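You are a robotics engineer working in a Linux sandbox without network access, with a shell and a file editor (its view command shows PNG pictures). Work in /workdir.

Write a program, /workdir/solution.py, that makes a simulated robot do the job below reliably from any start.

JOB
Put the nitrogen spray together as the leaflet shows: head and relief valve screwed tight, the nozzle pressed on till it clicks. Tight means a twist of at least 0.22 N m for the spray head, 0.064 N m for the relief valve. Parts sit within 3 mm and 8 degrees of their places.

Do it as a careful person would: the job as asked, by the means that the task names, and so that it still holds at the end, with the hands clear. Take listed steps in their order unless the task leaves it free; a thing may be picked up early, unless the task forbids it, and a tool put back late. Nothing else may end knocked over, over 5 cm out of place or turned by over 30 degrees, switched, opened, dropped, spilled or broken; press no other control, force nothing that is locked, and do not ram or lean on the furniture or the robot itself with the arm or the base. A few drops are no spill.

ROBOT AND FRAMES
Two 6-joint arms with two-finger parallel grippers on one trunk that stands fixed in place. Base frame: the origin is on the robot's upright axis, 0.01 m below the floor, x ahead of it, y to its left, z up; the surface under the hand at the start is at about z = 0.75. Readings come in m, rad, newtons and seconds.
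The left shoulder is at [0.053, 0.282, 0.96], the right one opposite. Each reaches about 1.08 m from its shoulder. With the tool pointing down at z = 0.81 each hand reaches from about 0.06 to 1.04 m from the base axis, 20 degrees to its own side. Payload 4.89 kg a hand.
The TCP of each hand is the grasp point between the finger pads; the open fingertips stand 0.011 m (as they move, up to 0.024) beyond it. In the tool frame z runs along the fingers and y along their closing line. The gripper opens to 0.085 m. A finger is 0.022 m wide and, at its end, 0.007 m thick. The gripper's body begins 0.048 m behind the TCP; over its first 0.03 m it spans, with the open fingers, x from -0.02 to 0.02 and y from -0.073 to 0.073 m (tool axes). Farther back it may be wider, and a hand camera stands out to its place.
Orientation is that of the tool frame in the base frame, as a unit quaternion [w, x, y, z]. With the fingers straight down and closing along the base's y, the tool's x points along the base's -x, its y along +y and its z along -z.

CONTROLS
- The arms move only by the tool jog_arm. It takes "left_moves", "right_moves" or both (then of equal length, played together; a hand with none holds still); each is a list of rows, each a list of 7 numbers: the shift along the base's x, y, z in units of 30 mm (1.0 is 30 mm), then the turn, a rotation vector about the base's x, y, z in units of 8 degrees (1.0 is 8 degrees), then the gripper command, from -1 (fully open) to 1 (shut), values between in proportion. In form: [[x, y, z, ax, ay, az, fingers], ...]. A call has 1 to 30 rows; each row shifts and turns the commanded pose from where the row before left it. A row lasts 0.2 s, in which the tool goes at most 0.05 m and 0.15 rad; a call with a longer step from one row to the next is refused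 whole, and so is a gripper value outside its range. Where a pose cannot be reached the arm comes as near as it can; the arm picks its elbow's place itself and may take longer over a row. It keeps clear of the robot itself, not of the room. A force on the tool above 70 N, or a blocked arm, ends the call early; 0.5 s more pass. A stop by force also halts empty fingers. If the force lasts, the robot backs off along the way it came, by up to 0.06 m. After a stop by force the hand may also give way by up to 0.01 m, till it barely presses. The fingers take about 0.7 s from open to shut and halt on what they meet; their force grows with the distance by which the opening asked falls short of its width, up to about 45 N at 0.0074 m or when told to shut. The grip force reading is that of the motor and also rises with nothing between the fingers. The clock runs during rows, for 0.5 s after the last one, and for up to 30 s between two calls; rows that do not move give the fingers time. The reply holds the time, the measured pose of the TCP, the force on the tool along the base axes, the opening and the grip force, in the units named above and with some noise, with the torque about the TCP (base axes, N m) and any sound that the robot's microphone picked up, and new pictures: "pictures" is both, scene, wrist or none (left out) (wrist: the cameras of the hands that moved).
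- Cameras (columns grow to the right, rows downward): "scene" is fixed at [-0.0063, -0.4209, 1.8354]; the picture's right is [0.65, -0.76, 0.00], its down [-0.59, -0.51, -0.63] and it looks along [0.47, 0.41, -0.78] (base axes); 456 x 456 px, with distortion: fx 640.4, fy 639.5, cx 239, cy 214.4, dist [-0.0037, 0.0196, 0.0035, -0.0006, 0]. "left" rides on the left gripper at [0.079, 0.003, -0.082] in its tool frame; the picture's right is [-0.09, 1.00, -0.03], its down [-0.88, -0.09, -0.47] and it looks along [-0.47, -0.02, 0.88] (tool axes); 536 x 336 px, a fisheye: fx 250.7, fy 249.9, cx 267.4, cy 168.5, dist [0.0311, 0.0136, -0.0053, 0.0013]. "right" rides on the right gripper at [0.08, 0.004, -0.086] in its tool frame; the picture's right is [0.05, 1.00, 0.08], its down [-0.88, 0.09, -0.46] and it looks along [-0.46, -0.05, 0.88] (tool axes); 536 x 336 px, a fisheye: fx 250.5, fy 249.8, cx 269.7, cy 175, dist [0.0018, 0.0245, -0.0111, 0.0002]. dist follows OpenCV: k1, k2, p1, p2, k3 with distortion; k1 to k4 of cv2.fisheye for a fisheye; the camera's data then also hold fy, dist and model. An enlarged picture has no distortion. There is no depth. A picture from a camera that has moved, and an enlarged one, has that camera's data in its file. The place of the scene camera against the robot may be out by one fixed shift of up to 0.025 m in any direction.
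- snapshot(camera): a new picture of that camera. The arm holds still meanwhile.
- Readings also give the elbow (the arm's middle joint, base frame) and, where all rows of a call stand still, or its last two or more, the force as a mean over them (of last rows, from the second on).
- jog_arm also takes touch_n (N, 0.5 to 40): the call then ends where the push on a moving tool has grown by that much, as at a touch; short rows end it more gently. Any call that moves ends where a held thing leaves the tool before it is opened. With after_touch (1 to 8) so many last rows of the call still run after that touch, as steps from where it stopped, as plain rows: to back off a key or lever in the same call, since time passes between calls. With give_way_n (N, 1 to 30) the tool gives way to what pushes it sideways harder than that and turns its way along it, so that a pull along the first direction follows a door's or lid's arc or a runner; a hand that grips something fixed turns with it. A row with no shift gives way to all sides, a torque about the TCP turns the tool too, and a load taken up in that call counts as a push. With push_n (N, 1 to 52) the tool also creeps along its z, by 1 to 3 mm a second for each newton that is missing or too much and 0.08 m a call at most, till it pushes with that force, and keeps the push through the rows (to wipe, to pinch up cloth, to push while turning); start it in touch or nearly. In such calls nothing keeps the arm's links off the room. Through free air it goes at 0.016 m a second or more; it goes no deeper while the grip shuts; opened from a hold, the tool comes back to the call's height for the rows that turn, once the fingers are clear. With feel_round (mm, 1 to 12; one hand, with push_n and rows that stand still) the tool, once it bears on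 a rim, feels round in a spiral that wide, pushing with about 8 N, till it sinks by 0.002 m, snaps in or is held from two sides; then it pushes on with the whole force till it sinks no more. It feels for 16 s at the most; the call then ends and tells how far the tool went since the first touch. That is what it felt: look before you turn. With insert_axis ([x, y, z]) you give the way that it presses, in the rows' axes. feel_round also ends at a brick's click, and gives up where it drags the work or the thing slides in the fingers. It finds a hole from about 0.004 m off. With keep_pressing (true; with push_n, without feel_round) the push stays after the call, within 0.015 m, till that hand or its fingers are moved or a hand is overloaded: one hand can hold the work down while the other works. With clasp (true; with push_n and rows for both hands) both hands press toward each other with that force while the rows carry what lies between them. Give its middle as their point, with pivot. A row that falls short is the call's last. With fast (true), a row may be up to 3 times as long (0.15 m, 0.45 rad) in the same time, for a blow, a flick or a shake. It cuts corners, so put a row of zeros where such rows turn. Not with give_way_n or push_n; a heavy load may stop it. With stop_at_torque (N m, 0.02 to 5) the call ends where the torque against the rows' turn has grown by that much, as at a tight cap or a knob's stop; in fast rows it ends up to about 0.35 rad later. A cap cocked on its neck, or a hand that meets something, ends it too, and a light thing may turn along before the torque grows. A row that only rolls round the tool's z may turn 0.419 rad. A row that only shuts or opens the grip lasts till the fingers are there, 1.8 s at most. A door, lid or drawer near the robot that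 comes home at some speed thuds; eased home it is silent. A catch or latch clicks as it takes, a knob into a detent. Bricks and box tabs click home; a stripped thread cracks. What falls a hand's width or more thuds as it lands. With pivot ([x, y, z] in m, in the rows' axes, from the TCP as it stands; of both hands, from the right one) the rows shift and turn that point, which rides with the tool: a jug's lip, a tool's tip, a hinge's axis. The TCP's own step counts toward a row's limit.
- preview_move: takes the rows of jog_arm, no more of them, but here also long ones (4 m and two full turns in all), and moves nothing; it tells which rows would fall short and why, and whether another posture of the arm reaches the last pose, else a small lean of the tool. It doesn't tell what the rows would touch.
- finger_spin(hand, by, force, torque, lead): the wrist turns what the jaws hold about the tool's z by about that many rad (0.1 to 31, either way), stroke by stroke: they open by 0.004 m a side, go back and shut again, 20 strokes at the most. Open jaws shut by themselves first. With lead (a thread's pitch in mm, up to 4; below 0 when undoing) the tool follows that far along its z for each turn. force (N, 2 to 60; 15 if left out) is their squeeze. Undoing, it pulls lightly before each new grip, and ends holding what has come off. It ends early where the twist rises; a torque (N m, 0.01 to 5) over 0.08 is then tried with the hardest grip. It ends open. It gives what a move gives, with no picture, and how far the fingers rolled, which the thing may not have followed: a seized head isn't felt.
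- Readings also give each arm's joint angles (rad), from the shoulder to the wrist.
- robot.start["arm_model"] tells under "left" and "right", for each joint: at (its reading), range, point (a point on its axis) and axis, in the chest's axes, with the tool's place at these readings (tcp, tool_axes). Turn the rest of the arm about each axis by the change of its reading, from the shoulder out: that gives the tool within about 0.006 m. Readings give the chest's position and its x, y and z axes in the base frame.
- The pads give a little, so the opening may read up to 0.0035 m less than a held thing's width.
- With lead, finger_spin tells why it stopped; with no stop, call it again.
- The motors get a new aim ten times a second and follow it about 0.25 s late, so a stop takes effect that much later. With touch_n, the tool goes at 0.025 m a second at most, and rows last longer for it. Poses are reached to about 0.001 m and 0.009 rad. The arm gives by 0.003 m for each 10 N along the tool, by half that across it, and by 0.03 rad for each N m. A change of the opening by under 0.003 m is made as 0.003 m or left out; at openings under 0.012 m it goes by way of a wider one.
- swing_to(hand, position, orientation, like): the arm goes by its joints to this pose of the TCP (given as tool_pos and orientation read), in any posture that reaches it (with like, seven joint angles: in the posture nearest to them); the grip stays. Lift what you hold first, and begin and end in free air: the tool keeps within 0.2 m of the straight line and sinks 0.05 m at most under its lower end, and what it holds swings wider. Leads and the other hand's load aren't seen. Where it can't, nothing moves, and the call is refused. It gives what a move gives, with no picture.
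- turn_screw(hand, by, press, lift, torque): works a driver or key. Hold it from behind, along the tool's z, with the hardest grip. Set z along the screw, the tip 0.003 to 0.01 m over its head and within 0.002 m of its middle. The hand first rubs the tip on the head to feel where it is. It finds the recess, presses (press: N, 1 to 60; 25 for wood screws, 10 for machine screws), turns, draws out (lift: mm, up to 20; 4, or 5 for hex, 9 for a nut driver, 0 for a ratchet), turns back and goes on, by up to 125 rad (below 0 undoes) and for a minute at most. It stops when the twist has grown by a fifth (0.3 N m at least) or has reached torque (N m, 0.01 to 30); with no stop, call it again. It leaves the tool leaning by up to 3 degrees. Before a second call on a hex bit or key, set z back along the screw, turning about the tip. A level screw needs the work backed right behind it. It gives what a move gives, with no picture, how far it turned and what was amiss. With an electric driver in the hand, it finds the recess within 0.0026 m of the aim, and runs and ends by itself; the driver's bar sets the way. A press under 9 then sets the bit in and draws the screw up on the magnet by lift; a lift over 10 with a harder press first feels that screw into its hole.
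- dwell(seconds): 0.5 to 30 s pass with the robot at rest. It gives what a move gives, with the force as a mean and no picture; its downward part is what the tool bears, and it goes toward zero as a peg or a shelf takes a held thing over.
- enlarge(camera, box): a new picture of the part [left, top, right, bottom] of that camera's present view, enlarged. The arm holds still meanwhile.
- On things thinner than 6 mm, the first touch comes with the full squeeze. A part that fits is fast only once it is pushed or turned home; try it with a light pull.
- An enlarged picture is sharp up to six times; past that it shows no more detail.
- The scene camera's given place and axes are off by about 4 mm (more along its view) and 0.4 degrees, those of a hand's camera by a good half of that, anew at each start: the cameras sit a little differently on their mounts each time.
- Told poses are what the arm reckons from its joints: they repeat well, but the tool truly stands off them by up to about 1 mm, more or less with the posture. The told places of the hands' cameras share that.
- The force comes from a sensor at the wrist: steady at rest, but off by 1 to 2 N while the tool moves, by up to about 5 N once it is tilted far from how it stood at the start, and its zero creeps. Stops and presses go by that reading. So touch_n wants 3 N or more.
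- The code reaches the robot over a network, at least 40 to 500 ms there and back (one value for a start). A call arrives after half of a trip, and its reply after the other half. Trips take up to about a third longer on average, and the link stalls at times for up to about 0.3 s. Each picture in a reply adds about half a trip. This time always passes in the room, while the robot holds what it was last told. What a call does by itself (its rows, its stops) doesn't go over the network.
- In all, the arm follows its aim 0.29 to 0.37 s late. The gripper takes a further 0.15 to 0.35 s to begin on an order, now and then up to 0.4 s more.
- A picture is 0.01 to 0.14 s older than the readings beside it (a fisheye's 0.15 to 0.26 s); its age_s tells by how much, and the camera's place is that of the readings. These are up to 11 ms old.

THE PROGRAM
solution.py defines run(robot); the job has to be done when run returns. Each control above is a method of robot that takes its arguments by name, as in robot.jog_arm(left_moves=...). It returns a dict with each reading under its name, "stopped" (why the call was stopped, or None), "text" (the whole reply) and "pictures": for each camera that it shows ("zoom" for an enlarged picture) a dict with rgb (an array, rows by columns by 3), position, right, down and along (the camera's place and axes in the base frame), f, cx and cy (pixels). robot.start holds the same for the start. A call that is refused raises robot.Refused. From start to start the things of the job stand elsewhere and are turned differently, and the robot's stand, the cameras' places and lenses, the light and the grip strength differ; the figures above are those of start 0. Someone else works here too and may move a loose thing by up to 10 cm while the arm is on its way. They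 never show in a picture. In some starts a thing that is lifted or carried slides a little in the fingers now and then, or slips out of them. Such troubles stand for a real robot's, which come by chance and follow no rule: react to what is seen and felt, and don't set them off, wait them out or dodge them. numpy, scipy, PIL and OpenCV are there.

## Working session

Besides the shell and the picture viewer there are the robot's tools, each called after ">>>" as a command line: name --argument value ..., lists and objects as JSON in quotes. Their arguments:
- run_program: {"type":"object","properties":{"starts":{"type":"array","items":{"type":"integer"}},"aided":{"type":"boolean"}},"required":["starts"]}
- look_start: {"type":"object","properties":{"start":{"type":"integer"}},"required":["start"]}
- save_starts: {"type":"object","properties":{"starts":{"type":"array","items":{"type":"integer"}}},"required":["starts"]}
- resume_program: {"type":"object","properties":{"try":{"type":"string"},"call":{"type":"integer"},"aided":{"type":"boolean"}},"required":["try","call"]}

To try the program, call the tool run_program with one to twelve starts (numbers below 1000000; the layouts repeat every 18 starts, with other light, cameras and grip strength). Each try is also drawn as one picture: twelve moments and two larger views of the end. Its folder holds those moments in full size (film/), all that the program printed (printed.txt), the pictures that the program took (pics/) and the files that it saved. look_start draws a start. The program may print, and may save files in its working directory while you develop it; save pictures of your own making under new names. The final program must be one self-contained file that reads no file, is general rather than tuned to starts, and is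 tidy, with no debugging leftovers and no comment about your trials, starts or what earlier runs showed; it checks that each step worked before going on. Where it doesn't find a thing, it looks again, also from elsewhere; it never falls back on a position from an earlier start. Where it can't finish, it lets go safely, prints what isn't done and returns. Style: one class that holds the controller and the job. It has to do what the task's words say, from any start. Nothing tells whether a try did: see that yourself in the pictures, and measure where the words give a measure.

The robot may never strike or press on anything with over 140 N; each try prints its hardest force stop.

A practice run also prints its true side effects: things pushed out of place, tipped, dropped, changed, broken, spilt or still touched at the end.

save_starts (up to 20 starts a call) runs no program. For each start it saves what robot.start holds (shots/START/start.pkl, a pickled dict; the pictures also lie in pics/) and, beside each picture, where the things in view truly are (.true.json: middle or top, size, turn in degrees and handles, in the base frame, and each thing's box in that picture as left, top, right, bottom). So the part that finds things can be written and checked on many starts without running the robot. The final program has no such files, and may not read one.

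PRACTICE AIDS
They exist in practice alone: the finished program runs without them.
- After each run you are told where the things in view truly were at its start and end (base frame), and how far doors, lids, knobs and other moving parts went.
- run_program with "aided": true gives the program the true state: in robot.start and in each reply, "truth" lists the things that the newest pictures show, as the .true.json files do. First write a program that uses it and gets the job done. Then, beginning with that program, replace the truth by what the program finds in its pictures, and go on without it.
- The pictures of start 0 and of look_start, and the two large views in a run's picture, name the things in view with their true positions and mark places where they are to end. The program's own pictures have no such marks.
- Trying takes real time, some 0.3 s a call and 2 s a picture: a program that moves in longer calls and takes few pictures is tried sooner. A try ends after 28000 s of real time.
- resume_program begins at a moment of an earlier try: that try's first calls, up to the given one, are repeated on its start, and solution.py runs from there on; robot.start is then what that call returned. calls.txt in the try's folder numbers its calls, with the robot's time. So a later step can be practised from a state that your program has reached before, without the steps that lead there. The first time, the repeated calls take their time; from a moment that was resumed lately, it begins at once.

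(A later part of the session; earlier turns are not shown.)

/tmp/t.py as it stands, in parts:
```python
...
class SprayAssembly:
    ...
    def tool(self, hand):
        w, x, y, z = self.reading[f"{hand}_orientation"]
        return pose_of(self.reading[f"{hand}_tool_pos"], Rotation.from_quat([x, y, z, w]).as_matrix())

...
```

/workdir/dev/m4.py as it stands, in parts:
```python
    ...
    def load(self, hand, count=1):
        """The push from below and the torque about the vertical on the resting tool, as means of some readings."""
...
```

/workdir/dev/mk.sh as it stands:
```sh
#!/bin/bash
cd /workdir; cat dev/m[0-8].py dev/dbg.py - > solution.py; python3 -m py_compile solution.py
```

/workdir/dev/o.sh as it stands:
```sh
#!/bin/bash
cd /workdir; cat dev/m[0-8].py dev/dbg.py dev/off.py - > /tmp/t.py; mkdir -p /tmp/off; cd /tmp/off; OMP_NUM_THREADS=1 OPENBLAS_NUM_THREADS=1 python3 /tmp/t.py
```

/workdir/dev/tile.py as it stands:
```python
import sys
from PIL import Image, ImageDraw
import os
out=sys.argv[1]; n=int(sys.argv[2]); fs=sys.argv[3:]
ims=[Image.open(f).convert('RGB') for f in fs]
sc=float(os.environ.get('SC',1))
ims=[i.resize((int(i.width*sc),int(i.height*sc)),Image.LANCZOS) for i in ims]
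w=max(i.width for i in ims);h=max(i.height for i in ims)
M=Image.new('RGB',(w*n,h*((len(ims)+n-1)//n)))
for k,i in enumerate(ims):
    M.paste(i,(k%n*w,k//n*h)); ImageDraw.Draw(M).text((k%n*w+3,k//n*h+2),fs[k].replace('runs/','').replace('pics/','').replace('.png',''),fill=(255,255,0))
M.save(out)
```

>>> run_program --starts '[48,49,50,51,52,53,54,55,56,57,58,59]'

```text
start 48: the program ran to its end; ended at 1020 s after 437 calls; force stops 0; side effects: none; picture: runs/044_start48/film.png
truly, at the start (base frame, m): sealing ring middle [0.687, 0.194, 0.756], turned 82.0 degrees; dip tube middle [0.784, 0.05, 0.754], turned -131.0 degrees; spray head middle [0.725, -0.156, 0.772], turned -6.0 degrees; relief valve middle [0.585, 0.057, 0.749], turned 167.0 degrees; spray nozzle middle [0.536, -0.121, 0.742], turned 130.0 degrees; spray canister middle [0.671, 0.057, 0.803], turned -102.0 degrees; nitrogen spray board middle [0.708, 0.05, 0.79], turned -102.0 degrees; red lead middle [0.52, -0.44, 0.741]
truly, at the end (base frame, m): sealing ring middle [0.677, 0.055, 0.847], turned 67.0 degrees; dip tube middle [0.678, 0.056, 0.822], turned 68.0 degrees; spray head middle [0.674, 0.06, 0.876], turned 39.0 degrees; relief valve middle [0.664, 0.045, 0.904], turned 71.0 degrees; spray nozzle middle [0.702, 0.076, 0.916], turned 40.0 degrees; red plug middle [0.521, -0.548, 0.745], turned 125.0 degrees; blue plug middle [0.577, -0.611, 0.745], turned -1.0 degrees; red plug middle [0.478, -0.539, 0.745], turned 115.0 degrees; blue plug middle [0.615, -0.617, 0.745], turned -24.0 degrees; blue lead middle [0.637, -0.518, 0.741]; red lead middle [0.52, -0.44, 0.741]; yellow plug middle [0.735, 0.654, 0.745], turned -155.0 degrees
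The ring is in place.
The tube is in place.
The head is in place.
The valve is in place.
The nozzle is in place.

start 49: the program ran to its end; ended at 994 s after 430 calls; force stops 0; side effects: none; picture: runs/044_start49/film.png
truly, at the start (base frame, m): sealing ring middle [0.802, -0.196, 0.767], turned -96.0 degrees; dip tube middle [0.691, -0.05, 0.766], turned 164.0 degrees; spray head middle [0.694, -0.132, 0.783], turned 161.0 degrees; relief valve middle [0.875, -0.143, 0.757], turned -29.0 degrees; spray nozzle middle [0.799, 0.035, 0.761], turned -57.0 degrees; nitrogen spray leaflet middle [0.487, -0.098, 0.881], turned 84.0 degrees; black lead middle [0.758, -0.569, 0.752]; black plug middle [0.694, -0.651, 0.756], turned -24.0 degrees; spray canister middle [0.795, -0.057, 0.815], turned 89.0 degrees; nitrogen spray board middle [0.756, -0.057, 0.802], turned 89.0 degrees; yellow lead middle [0.865, -0.586, 0.752]
truly, at the end (base frame, m): sealing ring middle [0.8, -0.056, 0.86], turned -99.0 degrees; dip tube middle [0.8, -0.055, 0.834], turned 59.0 degrees; spray head middle [0.797, -0.051, 0.889], turned 40.0 degrees; relief valve middle [0.787, -0.066, 0.917], turned -166.0 degrees; spray nozzle middle [0.825, -0.034, 0.929], turned 40.0 degrees; blue plug middle [0.694, 0.546, 0.756], turned 58.0 degrees; black plug middle [0.694, -0.651, 0.756], turned -24.0 degrees; black lead middle [0.758, -0.569, 0.752]; blue plug middle [0.764, 0.608, 0.756], turned -144.0 degrees; blue lead middle [0.793, 0.495, 0.752]
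The ring is in place.
The tube is in place.
The head is in place.
The valve is in place.
The nozzle is in place.

start 50: the program ran to its end; ended at 947 s after 450 calls; force stops 0; side effects: none; picture: runs/044_start50/film.png
truly, at the start (base frame, m): sealing ring middle [0.747, 0.026, 0.76], turned -97.0 degrees; dip tube middle [0.886, -0.048, 0.759], turned -4.0 degrees; spray head middle [0.824, 0.126, 0.776], turned 2.0 degrees; relief valve middle [0.791, -0.021, 0.758], turned 157.0 degrees; spray nozzle middle [0.679, -0.138, 0.747], turned -44.0 degrees; spray canister middle [0.772, -0.11, 0.806], turned -81.0 degrees; yellow lead middle [0.55, 0.434, 0.745]; black plug middle [0.666, 0.46, 0.749], turned -135.0 degrees; black lead middle [0.775, 0.427, 0.745]; yellow plug middle [0.632, 0.52, 0.749], turned -31.0 degrees; yellow plug middle [0.597, 0.529, 0.749], turned -50.0 degrees; nitrogen spray board middle [0.808, -0.104, 0.794], turned -81.0 degrees; black plug middle [0.747, 0.54, 0.749], turned 171.0 degrees
truly, at the end (base frame, m): sealing ring middle [0.775, -0.102, 0.85], turned -142.0 degrees; dip tube middle [0.774, -0.102, 0.825], turned 2.0 degrees; spray head middle [0.779, -0.104, 0.878], turned -112.0 degrees; relief valve middle [0.781, -0.087, 0.905], turned -99.0 degrees; spray nozzle middle [0.762, -0.131, 0.917], turned -114.0 degrees; yellow plug middle [0.597, 0.529, 0.749], turned -50.0 degrees; yellow plug middle [0.632, 0.52, 0.749], turned -31.0 degrees; yellow lead middle [0.55, 0.434, 0.745]; black plug middle [0.666, 0.46, 0.749], turned -135.0 degrees; red lead middle [0.725, -0.601, 0.745]; black plug middle [0.747, 0.54, 0.749], turned 171.0 degrees; red plug middle [0.755, -0.694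, 0.749], turned -136.0 degrees
The ring is in place.
The tube is in place.
The head is in place.
The valve is in place.
The nozzle is in place.

start 51: the program ran to its end; ended at 1121 s after 434 calls; force stops 0; side effects: none; picture: runs/044_start51/film.png
truly, at the start (base frame, m): sealing ring middle [0.788, -0.126, 0.761], turned -98.0 degrees; dip tube middle [0.685, -0.033, 0.784], turned 70.0 degrees; spray head middle [0.675, 0.003, 0.777], turned 2.0 degrees; relief valve middle [0.819, 0.116, 0.759], turned 21.0 degrees; spray nozzle middle [0.878, -0.084, 0.748], turned 100.0 degrees; nitrogen spray leaflet middle [0.498, -0.065, 0.871], turned 95.0 degrees; spray canister middle [0.779, 0.012, 0.808], turned 89.0 degrees; black lead middle [0.725, -0.498, 0.747]; nitrogen spray board middle [0.742, 0.013, 0.795], turned 89.0 degrees
truly, at the end (base frame, m): sealing ring middle [0.786, 0.012, 0.852], turned 126.0 degrees; dip tube middle [0.786, 0.011, 0.827], turned 42.0 degrees; spray head middle [0.79, 0.012, 0.88], turned -81.0 degrees; relief valve middle [0.783, 0.028, 0.907], turned -111.0 degrees; spray nozzle middle [0.79, -0.02, 0.919], turned -81.0 degrees; blue plug middle [0.688, 0.615, 0.75], turned 10.0 degrees; black plug middle [0.718, -0.608, 0.75], turned -13.0 degrees; black lead middle [0.725, -0.498, 0.747]; black plug middle [0.741, -0.594, 0.75], turned -170.0 degrees; blue lead middle [0.764, 0.537, 0.747]; blue plug middle [0.767, 0.655, 0.75], turned -160.0 degrees; yellow plug middle [0.796, -0.62, 0.75], turned -6.0 degrees
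The ring is in place.
The tube is in place.
The head is in place.
The valve is in place.
The nozzle is in place.

start 52: the program ran to its end; ended at 1099 s after 468 calls; force stops 0; side effects: none; picture: runs/044_start52/film.png
truly, at the start (base frame, m): sealing ring middle [0.699, 0.091, 0.758], turned -77.0 degrees; dip tube middle [0.828, 0.129, 0.757], turned -154.0 degrees; spray head middle [0.82, 0.003, 0.774], turned -17.0 degrees; relief valve middle [0.697, 0.182, 0.756], turned -114.0 degrees; spray nozzle middle [0.692, -0.184, 0.748], turned 110.0 degrees; yellow lead middle [0.557, 0.405, 0.743]; spray canister middle [0.743, -0.041, 0.805], turned -76.0 degrees; black lead middle [0.701, 0.492, 0.745]; black plug middle [0.631, 0.535, 0.747], turned -102.0 degrees; yellow plug middle [0.559, 0.518, 0.747], turned 143.0 degrees; yellow plug middle [0.509, 0.513, 0.747], turned 34.0 degrees; black plug middle [0.624, 0.575, 0.748], turned -12.0 degrees; nitrogen spray board middle [0.779, -0.032, 0.792], turned -76.0 degrees
truly, at the end (base frame, m): sealing ring middle [0.751, -0.042, 0.849], turned -117.0 degrees; dip tube middle [0.75, -0.042, 0.824], turned 42.0 degrees; spray head middle [0.75, -0.037, 0.877], turned -2.0 degrees; relief valve middle [0.733, -0.041, 0.905], turned 102.0 degrees; spray nozzle middle [0.781, -0.042, 0.916], turned -1.0 degrees; yellow plug middle [0.559, 0.518, 0.747], turned 143.0 degrees; yellow plug middle [0.509, 0.513, 0.747], turned 34.0 degrees; black plug middle [0.624, 0.575, 0.748], turned -12.0 degrees; black plug middle [0.631, 0.535, 0.747], turned -102.0 degrees; yellow lead middle [0.557, 0.405, 0.743]; black lead middle [0.701, 0.492, 0.745]; red lead middle [0.765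, -0.583, 0.743]
The ring is in place.
The tube is in place.
The head is in place.
The valve is in place.
The nozzle is in place.

start 53: the program ran to its end; ended at 974 s after 432 calls; force stops 0; side effects: none; picture: runs/044_start53/film.png
truly, at the start (base frame, m): sealing ring middle [0.819, -0.188, 0.755], turned -96.0 degrees; dip tube middle [0.65, -0.173, 0.746], turned -44.0 degrees; spray head middle [0.71, 0.01, 0.772], turned -8.0 degrees; relief valve middle [0.915, 0.053, 0.746], turned -83.0 degrees; spray nozzle middle [0.781, 0.021, 0.749], turned 63.0 degrees; nitrogen spray leaflet middle [0.506, -0.07, 0.869], turned 87.0 degrees; black lead middle [0.745, -0.586, 0.74]; black plug middle [0.675, -0.667, 0.743], turned -46.0 degrees
truly, at the end (base frame, m): sealing ring middle [0.817, -0.042, 0.848], turned -90.0 degrees; dip tube middle [0.818, -0.041, 0.823], turned -94.0 degrees; spray head middle [0.814, -0.04, 0.877], turned 75.0 degrees; relief valve middle [0.814, -0.058, 0.906], turned -110.0 degrees; spray nozzle middle [0.827, -0.01, 0.918], turned 75.0 degrees; black plug middle [0.675, -0.667, 0.743], turned -46.0 degrees; black lead middle [0.745, -0.586, 0.74]; black plug middle [0.731, -0.693, 0.743], turned -35.0 degrees
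The ring is in place.
The tube is in place.
The head is in place.
The valve is in place.
The nozzle is in place.

start 54: the program ran to its end; ended at 956 s after 463 calls; force stops 0; side effects: none; picture: runs/044_start54/film.png
truly, at the start (base frame, m): sealing ring middle [0.613, 0.172, 0.768], turned -94.0 degrees; dip tube middle [0.736, 0.024, 0.765], turned -65.0 degrees; spray head middle [0.711, -0.143, 0.785], turned 67.0 degrees; relief valve middle [0.562, -0.084, 0.766], turned -128.0 degrees; spray nozzle middle [0.539, -0.177, 0.762], turned -11.0 degrees; spray canister middle [0.61, 0.028, 0.818], turned -95.0 degrees; nitrogen spray board middle [0.649, 0.025, 0.804], turned -95.0 degrees; red lead middle [0.518, -0.483, 0.753]; blue lead middle [0.59, -0.515, 0.753]; nitrogen spray leaflet middle [0.908, 0.057, 0.876], turned -97.0 degrees
truly, at the end (base frame, m): sealing ring middle [0.608, 0.031, 0.864], turned -124.0 degrees; dip tube middle [0.609, 0.03, 0.838], turned 97.0 degrees; spray head middle [0.61, 0.025, 0.894], turned -172.0 degrees; relief valve middle [0.627, 0.032, 0.923], turned -151.0 degrees; spray nozzle middle [0.576, 0.025, 0.936], turned -173.0 degrees; red plug middle [0.535, -0.591, 0.756], turned 163.0 degrees; red plug middle [0.491, -0.588, 0.756], turned 154.0 degrees; blue lead middle [0.59, -0.515, 0.753]; blue plug middle [0.555, -0.633, 0.756], turned 8.0 degrees; yellow plug middle [0.554, 0.649, 0.756], turned 34.0 degrees; red lead middle [0.518, -0.483, 0.753]; yellow lead middle [0.64, 0.584, 0.756]; blue plug middle [0.674, -0.594, 0.756], turned 82.0 degrees; black lead middle [0.679, 0.562, 0.753]; yellow plug middle [0.592, 0.701, 0.756], turned 30.0 degrees; black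 plug middle [0.652, 0.672, 0.756], turned 179.0 degrees
The ring is in place.
The tube is in place.
The head is in place.
The valve is in place.
The nozzle is in place.

start 55: the program ran to its end; ended at 967 s after 436 calls; force stops 0; side effects: none; picture: runs/044_start55/film.png
truly, at the start (base frame, m): sealing ring middle [0.61, 0.147, 0.751], turned -96.0 degrees; dip tube middle [0.711, 0.182, 0.75], turned -170.0 degrees; spray head middle [0.738, -0.026, 0.767], turned -54.0 degrees; relief valve middle [0.516, 0.036, 0.742], turned 8.0 degrees; spray nozzle middle [0.661, -0.179, 0.745], turned 153.0 degrees; black lead middle [0.644, 0.521, 0.736]; spray canister middle [0.624, 0.007, 0.798], turned -87.0 degrees; yellow lead middle [0.563, 0.567, 0.736]; black plug middle [0.63, 0.618, 0.74], turned 145.0 degrees; black plug middle [0.649, 0.629, 0.74], turned 47.0 degrees; nitrogen spray board middle [0.662, 0.009, 0.785], turned -87.0 degrees; yellow plug middle [0.468, 0.626, 0.74], turned 49.0 degrees; blue lead middle [0.681, -0.508, 0.736]; nitrogen spray leaflet middle [0.915, -0.002, 0.862], turned -79.0 degrees
truly, at the end (base frame, m): sealing ring middle [0.631, 0.008, 0.842], turned -117.0 degrees; dip tube middle [0.631, 0.009, 0.817], turned -25.0 degrees; spray head middle [0.632, 0.014, 0.871], turned -15.0 degrees; relief valve middle [0.614, 0.013, 0.899], turned 45.0 degrees; spray nozzle middle [0.661, 0.001, 0.911], turned -15.0 degrees; yellow lead middle [0.563, 0.567, 0.736]; red plug middle [0.565, -0.629, 0.74], turned 164.0 degrees; yellow plug middle [0.468, 0.626, 0.74], turned 49.0 degrees; black plug middle [0.63, 0.618, 0.74], turned 145.0 degrees; black lead middle [0.644, 0.521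, 0.736]; red lead middle [0.466, -0.607, 0.736]; red plug middle [0.56, -0.67, 0.74], turned 125.0 degrees; black plug middle [0.649, 0.629, 0.74], turned 47.0 degrees; yellow plug middle [0.534, 0.689, 0.74], turned 16.0 degrees; blue plug middle [0.664, -0.614, 0.74], turned 44.0 degrees; blue lead middle [0.681, -0.508, 0.736]
The ring is in place.
The tube is in place.
The head is in place.
The valve is in place.
The nozzle is in place.

start 56: the program ran to its end; ended at 1050 s after 448 calls; force stops 0; side effects: none; picture: runs/044_start56/film.png
truly, at the start (base frame, m): sealing ring middle [0.76, -0.053, 0.764], turned 87.0 degrees; dip tube middle [0.591, -0.068, 0.759], turned 57.0 degrees; spray head middle [0.632, 0.172, 0.78], turned 5.0 degrees; relief valve middle [0.783, 0.358, 0.755], turned -14.0 degrees; spray nozzle middle [0.844, 0.189, 0.751], turned -120.0 degrees; spray canister middle [0.74, 0.083, 0.811], turned 92.0 degrees; black lead middle [0.704, -0.476, 0.75]; blue lead middle [0.588, 0.58, 0.75]; nitrogen spray leaflet middle [0.448, 0.04, 0.87], turned 87.0 degrees; yellow lead middle [0.787, -0.467, 0.75]; nitrogen spray board middle [0.703, 0.082, 0.798], turned 92.0 degrees; red lead middle [0.767, 0.602, 0.75]; blue plug middle [0.692, 0.644, 0.753], turned 142.0 degrees; black plug middle [0.783, -0.541, 0.753], turned 7.0 degrees; yellow plug middle [0.878, -0.498, 0.753], turned 43.0 degrees
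truly, at the end (base frame, m): sealing ring middle [0.744, 0.082, 0.855], turned 61.0 degrees; dip tube middle [0.744, 0.083, 0.83], turned -71.0 degrees; spray head middle [0.744, 0.088, 0.883], turned 0.0 degrees; relief valve middle [0.727, 0.083, 0.91], turned -59.0 degrees; spray nozzle middle [0.775, 0.083, 0.923], turned 0.0 degrees; blue lead middle [0.588, 0.58, 0.75]; blue plug middle [0.601, 0.684, 0.753], turned 132.0 degrees; blue plug middle [0.692, 0.644, 0.753], turned 142.0 degrees; black lead middle [0.704, -0.476, 0.75]; black plug middle [0.745, -0.58, 0.753], turned 8.0 degrees; red lead middle [0.767, 0.602, 0.75]; black plug middle [0.783, -0.541, 0.753], turned 7.0 degrees; red plug middle [0.74, 0.707, 0.753], turned -35.0 degrees; yellow lead middle [0.787, -0.467, 0.75]
The ring is in place.
The tube is in place.
The head is in place.
The valve is in place.
The nozzle is in place.

start 57: the program ran to its end; ended at 1082 s after 519 calls; force stops 1, the hardest at 79 N; side effects: none; picture: runs/044_start57/film.png
truly, at the start (base frame, m): sealing ring middle [0.799, -0.15, 0.761], turned -81.0 degrees; dip tube middle [0.666, -0.052, 0.756], turned 89.0 degrees; spray head middle [0.724, 0.184, 0.778], turned -153.0 degrees; relief valve middle [0.816, 0.156, 0.759], turned 38.0 degrees; spray nozzle middle [0.812, 0.207, 0.755], turned -130.0 degrees; nitrogen spray leaflet middle [0.477, -0.071, 0.874], turned 94.0 degrees; spray canister middle [0.783, -0.005, 0.811], turned 94.0 degrees; nitrogen spray board middle [0.744, -0.007, 0.797], turned 94.0 degrees
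truly, at the end (base frame, m): sealing ring middle [0.787, -0.002, 0.858], turned -143.0 degrees; dip tube middle [0.787, -0.002, 0.831], turned -119.0 degrees; spray head middle [0.789, -0.007, 0.888], turned -156.0 degrees; relief valve middle [0.803, 0.005, 0.917], turned -11.0 degrees; spray nozzle middle [0.757, -0.015, 0.931], turned -156.0 degrees; blue plug middle [0.7, 0.558, 0.749], turned 177.0 degrees; blue plug middle [0.752, 0.573, 0.749], turned -164.0 degrees; blue lead middle [0.724, 0.46, 0.745]; black plug middle [0.772, -0.571, 0.749], turned -8.0 degrees; red plug middle [0.767, 0.619, 0.749], turned -31.0 degrees; black plug middle [0.803, -0.589, 0.749], turned -169.0 degrees
The ring is in place.
The tube is in place.
The head is in place.
The valve is in place.
The nozzle is in place.

start 58: the program ran to its end; ended at 1184 s after 503 calls; force stops 0; side effects: none; picture: runs/044_start58/film.png
truly, at the start (base frame, m): sealing ring middle [0.82, -0.159, 0.755], turned 95.0 degrees; dip tube middle [0.636, 0.037, 0.754], turned 18.0 degrees; spray head middle [0.666, 0.147, 0.771], turned 159.0 degrees; relief valve middle [0.866, 0.072, 0.746], turned 170.0 degrees; spray nozzle middle [0.78, -0.109, 0.749], turned 30.0 degrees; nitrogen spray leaflet middle [0.461, -0.088, 0.87], turned 103.0 degrees; blue lead middle [0.667, 0.446, 0.741]; red lead middle [0.729, 0.488, 0.741]; blue plug middle [0.605, 0.525, 0.744], turned -117.0 degrees; blue plug middle [0.64, 0.557, 0.744], turned -31.0 degrees; red plug middle [0.686, 0.587, 0.744], turned -33.0 degrees; spray canister middle [0.783, -0.028, 0.801], turned 101.0 degrees; red plug middle [0.729, 0.596, 0.744], turned -37.0 degrees
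truly, at the end (base frame, m): sealing ring middle [0.793, -0.023, 0.845], turned 109.0 degrees; dip tube middle [0.793, -0.023, 0.82], turned 115.0 degrees; spray head middle [0.788, -0.021, 0.873], turned 64.0 degrees; relief valve middle [0.785, -0.038, 0.9], turned 179.0 degrees; spray nozzle middle [0.806, 0.005, 0.912], turned 64.0 degrees; blue plug middle [0.605, 0.525, 0.744], turned -117.0 degrees; blue plug middle [0.64, 0.557, 0.744], turned -31.0 degrees; red plug middle [0.686, 0.587, 0.744], turned -33.0 degrees; blue lead middle [0.667, 0.446, 0.741]; red plug middle [0.729, 0.596, 0.744], turned -37.0 degrees; red lead middle [0.729, 0.488, 0.741]
The ring is in place.
The tube is in place.
The head is in place.
The valve is in place.
The nozzle is in place.

start 59: the program ran to its end; ended at 1251 s after 495 calls; force stops 0; side effects: none; picture: runs/044_start59/film.png
truly, at the start (base frame, m): sealing ring middle [0.787, -0.023, 0.76], turned -77.0 degrees; dip tube middle [0.654, 0.0, 0.755], turned -82.0 degrees; spray head middle [0.618, 0.205, 0.776], turned -23.0 degrees; relief valve middle [0.745, 0.205, 0.758], turned -111.0 degrees; spray nozzle middle [0.871, 0.106, 0.746], turned -3.0 degrees; nitrogen spray leaflet middle [0.453, 0.094, 0.872], turned 88.0 degrees; black lead middle [0.771, -0.411, 0.745]; yellow lead middle [0.847, -0.401, 0.745]; spray canister middle [0.763, 0.116, 0.808], turned 95.0 degrees; blue lead middle [0.624, 0.615, 0.745]; black plug middle [0.757, -0.508, 0.749], turned 3.0 degrees; nitrogen spray board middle [0.724, 0.113, 0.795], turned 95.0 degrees; black plug middle [0.784, -0.521, 0.749], turned -11.0 degrees
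truly, at the end (base frame, m): sealing ring middle [0.767, 0.115, 0.853], turned 74.0 degrees; dip tube middle [0.767, 0.116, 0.827], turned 150.0 degrees; spray head middle [0.771, 0.112, 0.882], turned -139.0 degrees; relief valve middle [0.781, 0.127, 0.91], turned 11.0 degrees; spray nozzle middle [0.743, 0.096, 0.923], turned -141.0 degrees; blue lead middle [0.624, 0.615, 0.745]; blue plug middle [0.599, 0.737, 0.749], turned -23.0 degrees; blue plug middle [0.701, 0.695, 0.749], turned 164.0 degrees; black plug middle [0.757, -0.508, 0.749], turned 3.0 degrees; black plug middle [0.784, -0.521, 0.749], turned -11.0 degrees; red lead middle [0.767, 0.636, 0.745]
The ring is in place.
The tube is in place.
The head is in place.
The valve is in place.
The nozzle is in place.
```

```bash
cd /workdir; for k in $(seq 48 59); do echo "== $k"; grep -h 'STOP\|TEXT\|put down\|DISLODGE\|no route\|False\|overview\|tighten' runs/044_start$k/log.txt | grep -v "heard: snap\|  run \|01_overview" | cut -c1-170; done
```

```text
== 48
  48  120s 02_inspect_head False m 0.61 alt 0.21 at [0.663 0.055 0.741] ax [0.24 0.06 0.97]
  74  187s 06_inspect_tube False m 0.17 alt 0.15 at [0.965 0.261 0.793] ax [ 0.2  -0.59  0.78]
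 135  333s put down tube [0.7575 0.0593 0.7479]
 173  420s 19_pick_head False right tilt 90 cam -0.0 open 70 m 0.14 moved [4.2 -3.9 0.0] w 0.0696 0.0
 269  632s   tighten 0.368 zero 0.032 -5 17 24 30 34 38 41 5deg F [-4.2, 3.6, 43.8] [0.9 -0.8 -2.9]
 377  898s   tighten 0.115 zero 0.045 1 7 8 10 10 10 10 12 12 10 16 20deg F [-2.7, 1.6, 12.8] [0.6 -0.1 -0.1]
== 49
 229  552s   tighten 0.367 zero 0.003 -3 20 41 1deg F [-5.1, -1.1, 44.0] [0.5 0.2 -2.0]
 239  568s DISLODGE valve
 245  584s no route right [ 0.7759 -0.1421  0.7957] [ 0.0125 -0.0022]
 265  632s put down valve [ 0.7032 -0.0664  0.7675]
 372  870s   tighten 0.110 zero 0.007 4 9 10 10 10 12 13 13 14deg F [-2.8, 1.6, 12.2] [0.0 0.3 0.0]
== 50
 238  532s   tighten 0.440 zero 0.010 -3 36 25 48 2deg F [-5.5, -0.8, 44.3] [0.9 0.8 -1.1]
 349  772s   tighten 0.062 zero 0.018 -1 2 1 6 2 4 7 7 8 7 5 10 8 24deg F [-1.3, 0.5, 10.9] [0.8 -0.2 -0.6]
 374  800s   tighten 0.083 zero 0.010 -1 10 11 10 10 9 7 7 9 5 7 4 5 24deg F [-1.2, 0.1, 11.3] [0.7 0.6 -0.9]
 388  816s   tighten 0.082 zero 0.008 0 12 2deg F [-1.2, -1.1, 12.1] [0.1 0.4 0.0]
== 51
  68  196s 05_inspect_tube False m 0.31 alt 0.21 at [ 0.69  -0.049  0.761] ax [-0.24  0.64  0.73]
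  74  210s 06_inspect_tube False m 0.22 alt 0.07 at [0.817 0.107 0.825] ax [ 0.1   0.05 -0.99]
 128  337s overview 6 12_overview
 135  357s 13_inspect_tube False m 0.15 alt 0.13 at [0.802 0.203 0.807] ax [ 0.15 -0.89 -0.42]
 260  676s   tighten 0.435 zero 0.015 -6 30 36 32 48 3deg F [-6.7, 5.2, 45.3] [1.5 -0.3 -2.2]
 356  922s   tighten 0.107 zero 0.000 -1 7 8 8 10 10 12 11 12 13 13 20deg F [0.3, -0.5, 11.4] [0.7 0.1 -0.4]
 379  980s put down nozzle [0.6824 0.0438 0.7577]
== 52
 222  540s   tighten 0.365 zero 0.005 5 22 26 34 40 3deg F [-4.4, -3.2, 44.9] [0.7 0.9 -2.8]
 336  809s   tighten 0.130 zero 0.010 2 8 8 7 9 8 11 9 10 10 13 17 22deg F [0.2, 0.4, 11.0] [1.1 -0.3 -0.4]
 379  896s STOP stopped in row 1 (right hand): the held thing left the tool; the commanded pose is now the measured one
 379  896s TEXT ['heard: thud']
 387  920s put down nozzle [ 0.7656 -0.0407  0.9399]
 394  935s 41_inspect_nozzle False m 0.07 alt 0.00 at [ 0.766 -0.038  0.94 ] ax [ 0.09 -0.17  0.98]
 408  968s overview 6 42_overview
== 53
  70  173s 05_inspect_tube False m 0.15 alt 0.12 at [0.92  0.14  0.798] ax [-0.06 -0.86 -0.51]
 222  501s   tighten 0.387 zero 0.003 2 24 32 36 43 3deg F [-4.0, -2.3, 45.4] [0.6 0.6 -2.1]
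 246  558s put down valve [0.7257 0.1123 0.7525]
 351  806s   tighten 0.120 zero 0.010 1 6 8 9 9 10 11 11 9 16 18deg F [-2.6, 0.5, 11.4] [0.0 0.3 -0.1]
 373  856s put down nozzle [ 0.7161 -0.0092  0.7513]
== 54
 120  249s STOP stopped in row 6 (left hand): the held thing left the tool; the commanded pose is now the measured one
 122  252s put down tube [0.7604 0.0659 0.9018]
 128  261s 12_inspect_tube False m 0.15 alt 0.00 at [0.753 0.056 0.874] ax [-0.82 -0.3   0.49]
 141  285s overview 6 13_overview
 161  336s put down tube [0.7382 0.0364 0.76  ]
 277  590s   tighten 0.540 zero 0.010 2 26 39 58 2deg F [-5.2, 5.4, 43.3] [0.9 -0.7 -1.6]
 382  816s   tighten 0.078 zero 0.002 1 4 6 8 10 8 11 9 9 9 12 9 9 24deg F [-1.8, 0.1, 11.7] [0.8 -0.1 -0.6]
 400  835s   tighten 0.197 zero 0.013 -0 8 7 12 24 7deg F [0.1, 1.5, 9.1] [0.9 0.1 -0.2]
== 55
 219  475s   tighten 0.422 zero -0.002 0 26 34 39 46 3deg F [-5.6, 3.4, 45.0] [0.9 -0.6 -1.4]
 241  520s put down valve [0.4714 0.021  0.7444]
 334  757s   tighten 0.108 zero 0.008 1 12 13 13 6deg F [-1.5, 2.0, 10.9] [0.2 0.0 -0.2]
 353  796s STOP stopped in row 19 (right hand): the held thing left the tool; the commanded pose is now the measured one
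 353  796s TEXT ['heard: thud']
 355  799s put down nozzle [ 0.6547 -0.0469  0.9337]
 361  808s 38_inspect_nozzle False m 0.06 alt 0.00 at [ 0.658 -0.05   0.934] ax [0.62 0.21 0.75]
 375  838s overview 6 39_overview
== 56
 119  304s put down tube [ 0.5894 -0.0028  0.7508]
 245  599s   tighten 0.408 zero 0.002 -3 14 17 24 30 38 38 45 6deg F [-4.4, 1.4, 45.8] [1.2 -0.7 -2.6]
 334  809s   tighten 0.005 zero 0.015 1 2 2 4 1 2 2 4 2 2 2 2 2 24deg F [-0.4, 1.5, 11.3] [0.3 -0.7 -0.2]
 384  917s   tighten 0.088 zero 0.042 -1 5 5 5 8 1 9 7 10 9 9 10 13 23deg F [-2.3, 0.6, 12.0] [0.4 -0.3 -0.4]
== 57
 115  262s STOP stopped in row 2 (left hand): the force on the tool passed its limit at 79 N (the readings are from after the 
 117  265s put down tube [ 0.6841 -0.0276  0.8272]
 130  286s STOP stopped in row 6 (left hand): the held thing left the tool; the commanded pose is now the measured one
 132  289s 13_pick_tube False left tilt 48 cam -0.7 open 30 m 0.94 moved [0.0 -0.3 0.0] w 0.0307 0.1
 181  387s STOP stopped in row 5 (left hand): the held thing left the tool; the commanded pose is now the measured one
 183  390s put down head [0.7516 0.0962 0.8804]
 189  399s 20_inspect_head False m 0.05 alt 0.00 at [0.75  0.097 0.878] ax [-0.05 -0.04  1.  ]
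 202  424s overview 6 21_overview
 301  635s   tighten 0.372 zero -0.002 -1 15 20 23 26 29 33 35 41 7deg F [-2.8, -2.0, 44.8] [0.6 -0.3 -2.8]
 421  885s   tighten 0.162 zero -0.022 -1 9 9 9 14 11 11 9 12 20 18deg F [-0.1, 1.1, 9.5] [0.7 -0.2 -0.6]
 439  915s STOP stopped in row 10 (left hand): the held thing left the tool; the commanded pose is now the measured one
 439  915s TEXT ['heard: thud']
 441  918s put down nozzle [0.8013 0.0746 0.9137]
 447  929s 44_inspect_nozzle False m 0.00 alt 0.00 at [0.801 0.075 0.914] ax [-0.4   0.59  0.7 ]
 461  958s overview 6 45_overview
== 58
 105  273s 11_pick_tube False left tilt 35 cam -0.8 open 30 m 0.00 moved [0.0 0.0 0.0] w 0.03 0.0
 122  308s put down tube [0.7098 0.0433 0.7478]
 165  409s 19_pick_head False right tilt 90 cam -0.0 open 69 m 0.09 moved [9.2 -13.0 0.0] w 0.0685 0.1
 277  671s   tighten 0.368 zero -0.008 -0 18 22 30 36 38 41 5deg F [-4.8, -3.9, 43.5] [1.4 0.6 -2.8]
 392  943s   tighten 0.077 zero 0.007 0 10 5 9 7 5 4 7 9 10 9 2 9 23deg F [-2.3, -1.2, 10.5] [0.2 0.1 -1.0]
 409  965s   tighten 0.092 zero 0.008 0 5 11 11 11 8deg F [-1.5, -1.8, 10.1] [0.3 -0.4 -0.5]
 420  981s DISLODGE nozzle
 447 1054s put down nozzle [ 0.7008 -0.0661  0.7515]
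== 59
 119  319s put down tube [0.6981 0.0348 0.7524]
 256  666s   tighten 0.387 zero -0.007 2 35 43 1deg F [-5.0, 4.2, 45.1] [1.1 -0.3 -1.9]
 269  696s 28_pick_valve False left tilt -40 cam -0.8 open 35 m 0.00 moved [0.0 0.0 0.0] w 0.0356 0.0
 275  709s 29_inspect_valve False m 0.00 alt 0.00 at [0.75  0.215 0.759] ax [-0.38 -0.93 -0.03]
 288  740s overview 6 30_overview
 398 1034s   tighten 0.085 zero -0.018 -3 6 7 6 6 8 6 10 10 10 11 11 10 24deg F [1.0, 0.3, 11.1] [0.5 -0.2 -0.5]
 413 1057s   tighten 0.100 zero -0.020 -1 10 14 4deg F [-0.2, 1.0, 8.9] [0.2 -0.1 -0.1]
 437 1118s put down nozzle [0.6576 0.1388 0.757 ]
```

```bash
cd /workdir; sed -n 12,30p runs/044_start57/log.txt | cut -c1-220; sed -n 106,120p runs/044_start57/calls.txt; ls runs/044_start57 | head -50
```

```text
  94  210s   touch ring [-0.2 -0.3 15.5]
 103  229s 10_inspect_ring True m 0.85 alt 0.00 at [ 0.783 -0.005  0.855] ax [ 0.01 -0.    1.  ]
 103  229s MOUNTED ring [-1.0 0.5 -0.0] cpu 13
 103  229s DONE ring
 112  251s 11_pick_tube True left tilt -0 cam -1.0 open 30 m 0.98 moved [-0.1 0.7 0.0] w 0.0128 39.8
 115  262s STOP stopped in row 2 (left hand): the force on the tool passed its limit at 79 N (the readings are from after the 
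 117  265s put down tube [ 0.6841 -0.0276  0.8272]
 123  274s 12_inspect_tube True m 0.92 alt 0.42 at [ 0.663 -0.019  0.753] ax [0.1  0.99 0.13]
 130  286s STOP stopped in row 6 (left hand): the held thing left the tool; the commanded pose is now the measured one
 132  289s 13_pick_tube False left tilt 48 cam -0.7 open 30 m 0.94 moved [0.0 -0.3 0.0] w 0.0307 0.1
 138  300s 14_inspect_tube True m 0.91 alt 0.00 at [ 0.664 -0.016  0.753] ax [0.11 0.99 0.13]
 151  319s 15_pick_tube True left tilt 48 cam -0.7 open 30 m 0.94 moved [0.3 -0.2 0.0] w 0.0128 39.8
 155  331s 16_aim_tube None can [0.9, 0.92, 0.9] [0.1 0.1] -0.7 part [0.93] [-0.7 0.6 0.1] 0.1deg
 159  336s 17_aim_tube None can [0.92, 0.94, 0.89] [0.0 0.0] -0.8 part [0.9] [0.4 -0.2 -0.3] 0.1deg
 163  346s   touch tube [0.1 0.5 0.9]
 172  364s 18_inspect_tube True m 0.70 alt 0.00 at [ 0.784 -0.01   0.776] ax [-0.01  0.04  1.  ]
 172  364s MOUNTED tube [-0.5 -0.0 1.7] cpu 17
 172  364s DONE tube
 180  385s 19_pick_head True left tilt 90 cam -0.0 open 73 m 0.75 moved [-0.0 -0.1 0.0] w 0.0557 39.7
106 242.2 s jog_arm
107 242.2 s enlarge
108 243.6 s jog_arm
109 246.2 s jog_arm
110 247.3 s jog_arm
111 248.8 s jog_arm
112 250.8 s jog_arm
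113 256.3 s jog_arm
114 261.2 s jog_arm
115 262.4 s jog_arm
116 263.7 s jog_arm
117 265.4 s jog_arm
118 267.8 s jog_arm
119 267.9 s enlarge
120 270.6 s jog_arm
01_overview.jpg
01_overview.pkl
02_inspect_head.jpg
02_inspect_head.pkl
03_inspect_nozzle.jpg
03_inspect_nozzle.pkl
04_inspect_valve.jpg
04_inspect_valve.pkl
05_inspect_tube.jpg
05_inspect_tube.pkl
06_inspect_ring.jpg
06_inspect_ring.pkl
07_pick_ring.jpg
07_pick_ring.pkl
08_aim_ring.jpg
08_aim_ring.pkl
09_aim_ring.jpg
09_aim_ring.pkl
10_inspect_ring.jpg
10_inspect_ring.pkl
11_pick_tube.jpg
11_pick_tube.pkl
12_inspect_tube.jpg
12_inspect_tube.pkl
13_pick_tube.jpg
13_pick_tube.pkl
14_inspect_tube.jpg
14_inspect_tube.pkl
15_pick_tube.jpg
15_pick_tube.pkl
16_aim_tube.jpg
16_aim_tube.pkl
17_aim_tube.jpg
17_aim_tube.pkl
18_inspect_tube.jpg
18_inspect_tube.pkl
19_pick_head.jpg
19_pick_head.pkl
20_inspect_head.jpg
20_inspect_head.pkl
21_overview.jpg
21_overview.pkl
22_inspect_head.jpg
22_inspect_head.pkl
23_pick_head.jpg
23_pick_head.pkl
24_aim_head.jpg
24_aim_head.pkl
25_aim_head.jpg
25_aim_head.pkl
```

```bash
cd /workdir; ls runs/044_start57/film runs/044_start57/pics | head -30; SC=0.8 python3 dev/tile.py view/a.png 1 runs/044_start57/12_inspect_tube.jpg; cd dev; ./o.sh <<'E' 2>&1 | tail -30 | cut -c1-200
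s,V,d=load('044_start57/11_pick_tube'); w=d['way']; print(w.hand,w.to_mount,w.hold, s.poses['tube'], s.floor, s.scale)
s2,V,d=load('044_start57/12_inspect_tube'); print(d['expected'], s2.tool('left'), s2.reading['left_contact_force'], s2.reading['left_joint angles'] if 'left_joint angles' in s2.reading else s2.reading.keys())
print(s2.poses['board'], s2.poses['canister'][:3,3], s2.solids['board'])
print(s2.leaflet)
E
```

```text
runs/044_start57/film:
00_0s.png
01_42s.png
02_83s.png
03_129s.png
04_191s.png
05_271s.png
06_336s.png
07_471s.png
08_657s.png
09_813s.png
10_952s.png
11_1082s.png

runs/044_start57/pics:
000_left.json
000_left.png
000_right.json
000_right.png
000_scene.json
000_scene.png
003_zoom.json
003_zoom.png
004_zoom.json
004_zoom.png
008_zoom.json
008_zoom.png
011_zoom.json
011_zoom.png
013_zoom.json
left True [[ 0.     -0.9556 -0.2945  0.0039]
 [ 0.     -0.2945  0.9556 -0.0125]
 [-1.      0.      0.      0.1131]
 [ 0.      0.      0.      1.    ]] [[ 0.0666 -0.0187 -0.9976  0.7238]
 [ 0.9534  0.2961  0.0581 -0.0552]
 [ 0.2943 -0.955   0.0375  0.7537]
 [ 0.      0.      0.      1.    ]] 0.7508070280560017 0.9959932254993327
[[ 0.9511  0.3043  0.0531  0.6841]
 [-0.0911  0.112   0.9895 -0.0276]
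 [ 0.2951 -0.946   0.1342  0.8272]
 [ 0.      0.      0.      1.    ]] [[-0.0517 -0.9986  0.0106  0.6905]
 [-0.9896  0.0526  0.1338  0.0833]
 [-0.1341 -0.0035 -0.991   0.8974]
 [ 0.      0.      0.      1.    ]] [0.0, -0.5, -1.2] [0.346, 0.649, 0.0, 1.335, 1.95, 1.7, 1.866]
[[-0.0647 -0.9979  0.      0.7442]
 [ 0.9979 -0.0647  0.     -0.0075]
 [ 0.      0.      1.      0.7508]
 [ 0.      0.      0.      1.    ]] [ 0.7838 -0.0053  0.7508] [(array([ 0.7128, -0.1393,  0.7508]), array([ 0.7128, -0.1393,  0.8564]), np.float64(0.01892387128448732)), (array([0.7817, 0.1846, 0.7508
[[ 0.8602  0.0621  0.5061  0.8696]
 [ 0.072  -0.9974  0.      0.3308]
 [-0.072   0.9974 -0.      0.1245]
 [ 0.      0.      1.      1.0158]
 [-0.9974 -0.072   0.     -0.3499]]
```

View /workdir/runs/044_start57/film.png

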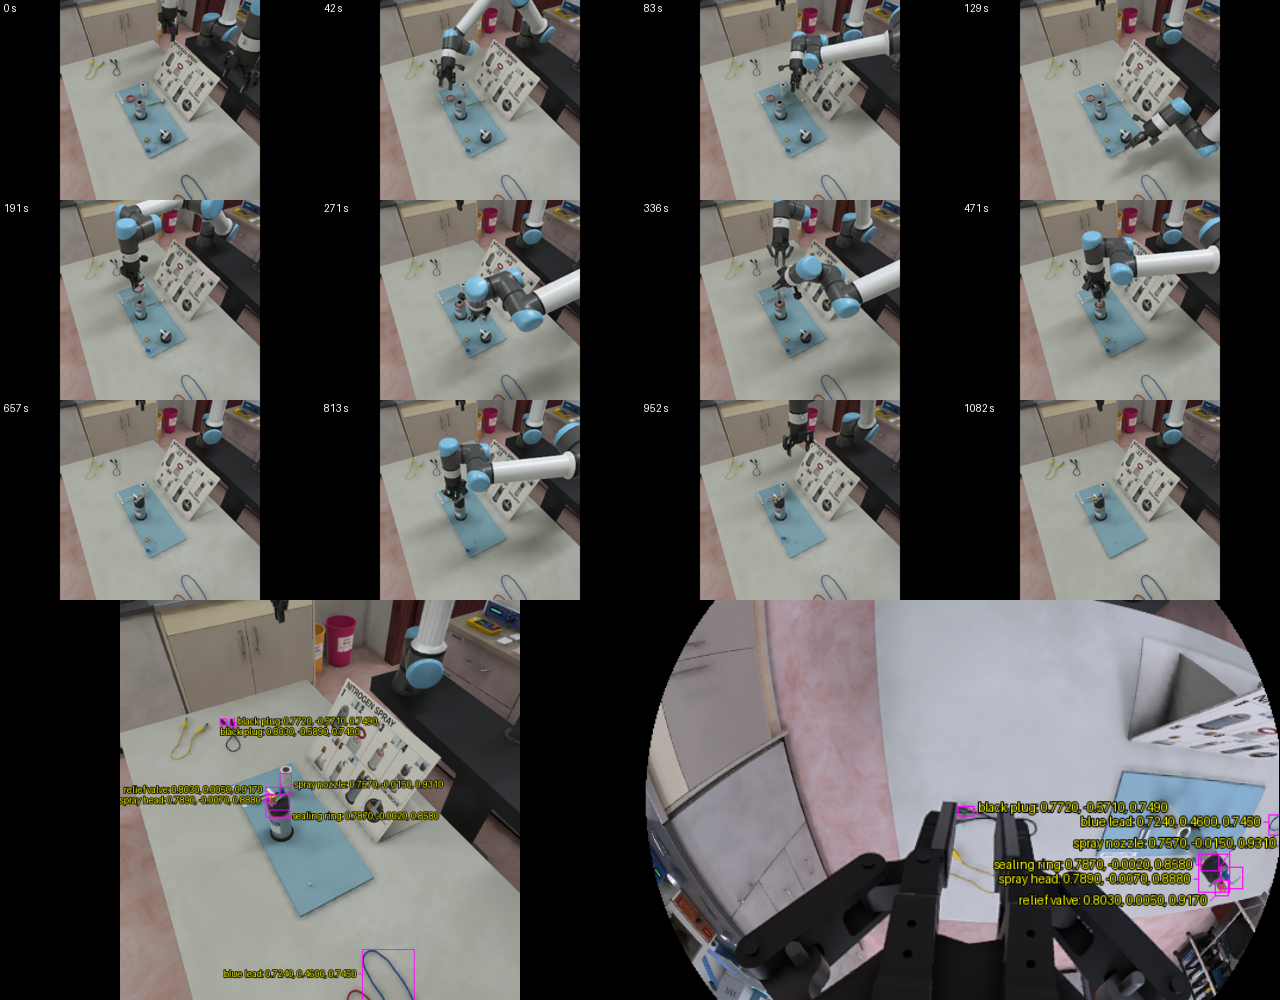

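```bash
cd /workdir/dev; cat > t6.py <<'E'

def run(robot):
    print(robot.start['text'][:1500])
    r=robot.snapshot(camera='left'); cv2.imwrite('l.png',r['pictures']['left']['rgb'][...,::-1])
    r=robot.snapshot(camera='scene'); cv2.imwrite('s.png',r['pictures']['scene']['rgb'][...,::-1])
E
./mk.sh < t6.py
```

```text
(no output)
```

>>> resume_program --try "044_start57" --call 114 --aided true

```text
start 57: the program ran to its end; ended at 261 s after 2 calls; force stops 0; side effects: none; picture: runs/045_start57/film.png
truly, at the start (base frame, m): sealing ring middle [0.799, -0.15, 0.761], turned -81.0 degrees; dip tube middle [0.666, -0.052, 0.756], turned 89.0 degrees; spray head middle [0.724, 0.184, 0.778], turned -153.0 degrees; relief valve middle [0.816, 0.156, 0.759], turned 38.0 degrees; spray nozzle middle [0.812, 0.207, 0.755], turned -130.0 degrees; nitrogen spray leaflet middle [0.477, -0.071, 0.874], turned 94.0 degrees; spray canister middle [0.783, -0.005, 0.811], turned 94.0 degrees; nitrogen spray board middle [0.744, -0.007, 0.797], turned 94.0 degrees
truly, at the end (base frame, m): sealing ring middle [0.782, -0.004, 0.858], turned -136.0 degrees; dip tube middle [0.681, 0.058, 0.795], turned 35.0 degrees; spray head middle [0.724, 0.184, 0.778], turned -153.0 degrees; relief valve middle [0.816, 0.156, 0.759], turned 38.0 degrees; spray nozzle middle [0.812, 0.207, 0.755], turned -130.0 degrees; spray canister middle [0.783, -0.005, 0.811], turned 94.0 degrees; nitrogen spray board middle [0.744, -0.007, 0.797], turned 94.0 degrees; nitrogen spray leaflet middle [0.477, -0.071, 0.874], turned 94.0 degrees; blue lead middle [0.724, 0.46, 0.745]; black plug middle [0.772, -0.571, 0.749], turned -8.0 degrees
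time_s: 261.2
left_tool_pos: [0.6869, 0.0847, 0.8596]
left_orientation: [0.051, -0.702, 0.709, 0.044]
left_contact_force: [1.3, 33.0, 57.7]
left_wrist_torque: [0.16, 0.69, -0.37]
left_gripper_width: 0.0128
left_finger_force: 39.1
left_joint angles: [0.347, 0.686, 0.0, 1.382, 2.03, 1.7, 1.911]
left_elbow: [0.3111, 0.3221, 1.2889]
right_tool_pos: [0.5491, -0.5501, 1.121]
right_orientation: [0.0, 0.002, 1.0, 0.0]
right_contact_force: [0.2, -0.2, 0.1]
right_wrist_torque: [0.03, 0.02, 0.0]
right_gripper_width: 0.0209
right_finger_force: 0.0
right_joint angles: [-0.529, -0.003, 0.0, 1.632, 1.628, 1.571, -0.524]
right_elbow: [0.0619, -0.413, 1.3849]
left joints allow a turn about the tool's z of: [4.887, -1.047]
chest position: [-0.0009, 0.0007, 0.96]
chest axes: [[1.0, 0.0, 0.0013], [0.0, 1.0, -0.0007], [-0.0013, 0.0007, 1.0]]
```

>>> resume_program --try "044_start57" --call 115 --aided true

```text
start 57: the program ran to its end; ended at 263 s after 2 calls; force stops 1, the hardest at 81 N; side effects: cryo dip is still touched; picture: runs/046_start57/film.png
truly, at the start (base frame, m): sealing ring middle [0.799, -0.15, 0.761], turned -81.0 degrees; dip tube middle [0.666, -0.052, 0.756], turned 89.0 degrees; spray head middle [0.724, 0.184, 0.778], turned -153.0 degrees; relief valve middle [0.816, 0.156, 0.759], turned 38.0 degrees; spray nozzle middle [0.812, 0.207, 0.755], turned -130.0 degrees; nitrogen spray leaflet middle [0.477, -0.071, 0.874], turned 94.0 degrees; spray canister middle [0.783, -0.005, 0.811], turned 94.0 degrees; nitrogen spray board middle [0.744, -0.007, 0.797], turned 94.0 degrees
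truly, at the end (base frame, m): sealing ring middle [0.783, -0.005, 0.858], turned -136.0 degrees; dip tube middle [0.685, 0.057, 0.795], turned 32.0 degrees; spray head middle [0.724, 0.184, 0.778], turned -153.0 degrees; relief valve middle [0.816, 0.156, 0.759], turned 38.0 degrees; spray nozzle middle [0.812, 0.206, 0.755], turned -130.0 degrees; spray canister middle [0.783, -0.005, 0.811], turned 94.0 degrees; nitrogen spray board middle [0.744, -0.008, 0.797], turned 94.0 degrees; nitrogen spray leaflet middle [0.477, -0.071, 0.874], turned 94.0 degrees; blue lead middle [0.724, 0.46, 0.745]; black plug middle [0.772, -0.571, 0.749], turned -8.0 degrees
time_s: 262.4
left_tool_pos: [0.6902, 0.0829, 0.8605]
left_orientation: [0.049, -0.685, 0.725, 0.045]
left_contact_force: [-0.4, 1.2, 5.0]
left_wrist_torque: [-0.18, 0.33, -0.1]
left_gripper_width: 0.0128
left_finger_force: 39.0
left_joint angles: [0.346, 0.688, 0.0, 1.372, 2.025, 1.698, 1.864]
left_elbow: [0.3121, 0.3221, 1.2879]
right_tool_pos: [0.55, -0.5511, 1.1201]
right_orientation: [0.0, 0.002, 1.0, 0.001]
right_contact_force: [-0.5, -0.2, 0.4]
right_wrist_torque: [0.03, -0.08, 0.01]
right_gripper_width: 0.0209
right_finger_force: 0.0
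right_joint angles: [-0.527, -0.003, 0.0, 1.632, 1.628, 1.569, -0.524]
right_elbow: [0.0619, -0.413, 1.3849]
left joints allow a turn about the tool's z of: [4.887, -1.047]
chest position: [-0.0003, -0.0001, 0.9599]
chest axes: [[1.0, -0.0004, 0.0002], [0.0004, 1.0, 0.0], [-0.0002, 0.0, 1.0]]
stops so far: 1, the hardest at 81 N
stopped in row 2 (left hand): the force on the tool passed its limit at 81 N (the readings are from after the stop); the commanded pose is now the measured one
```

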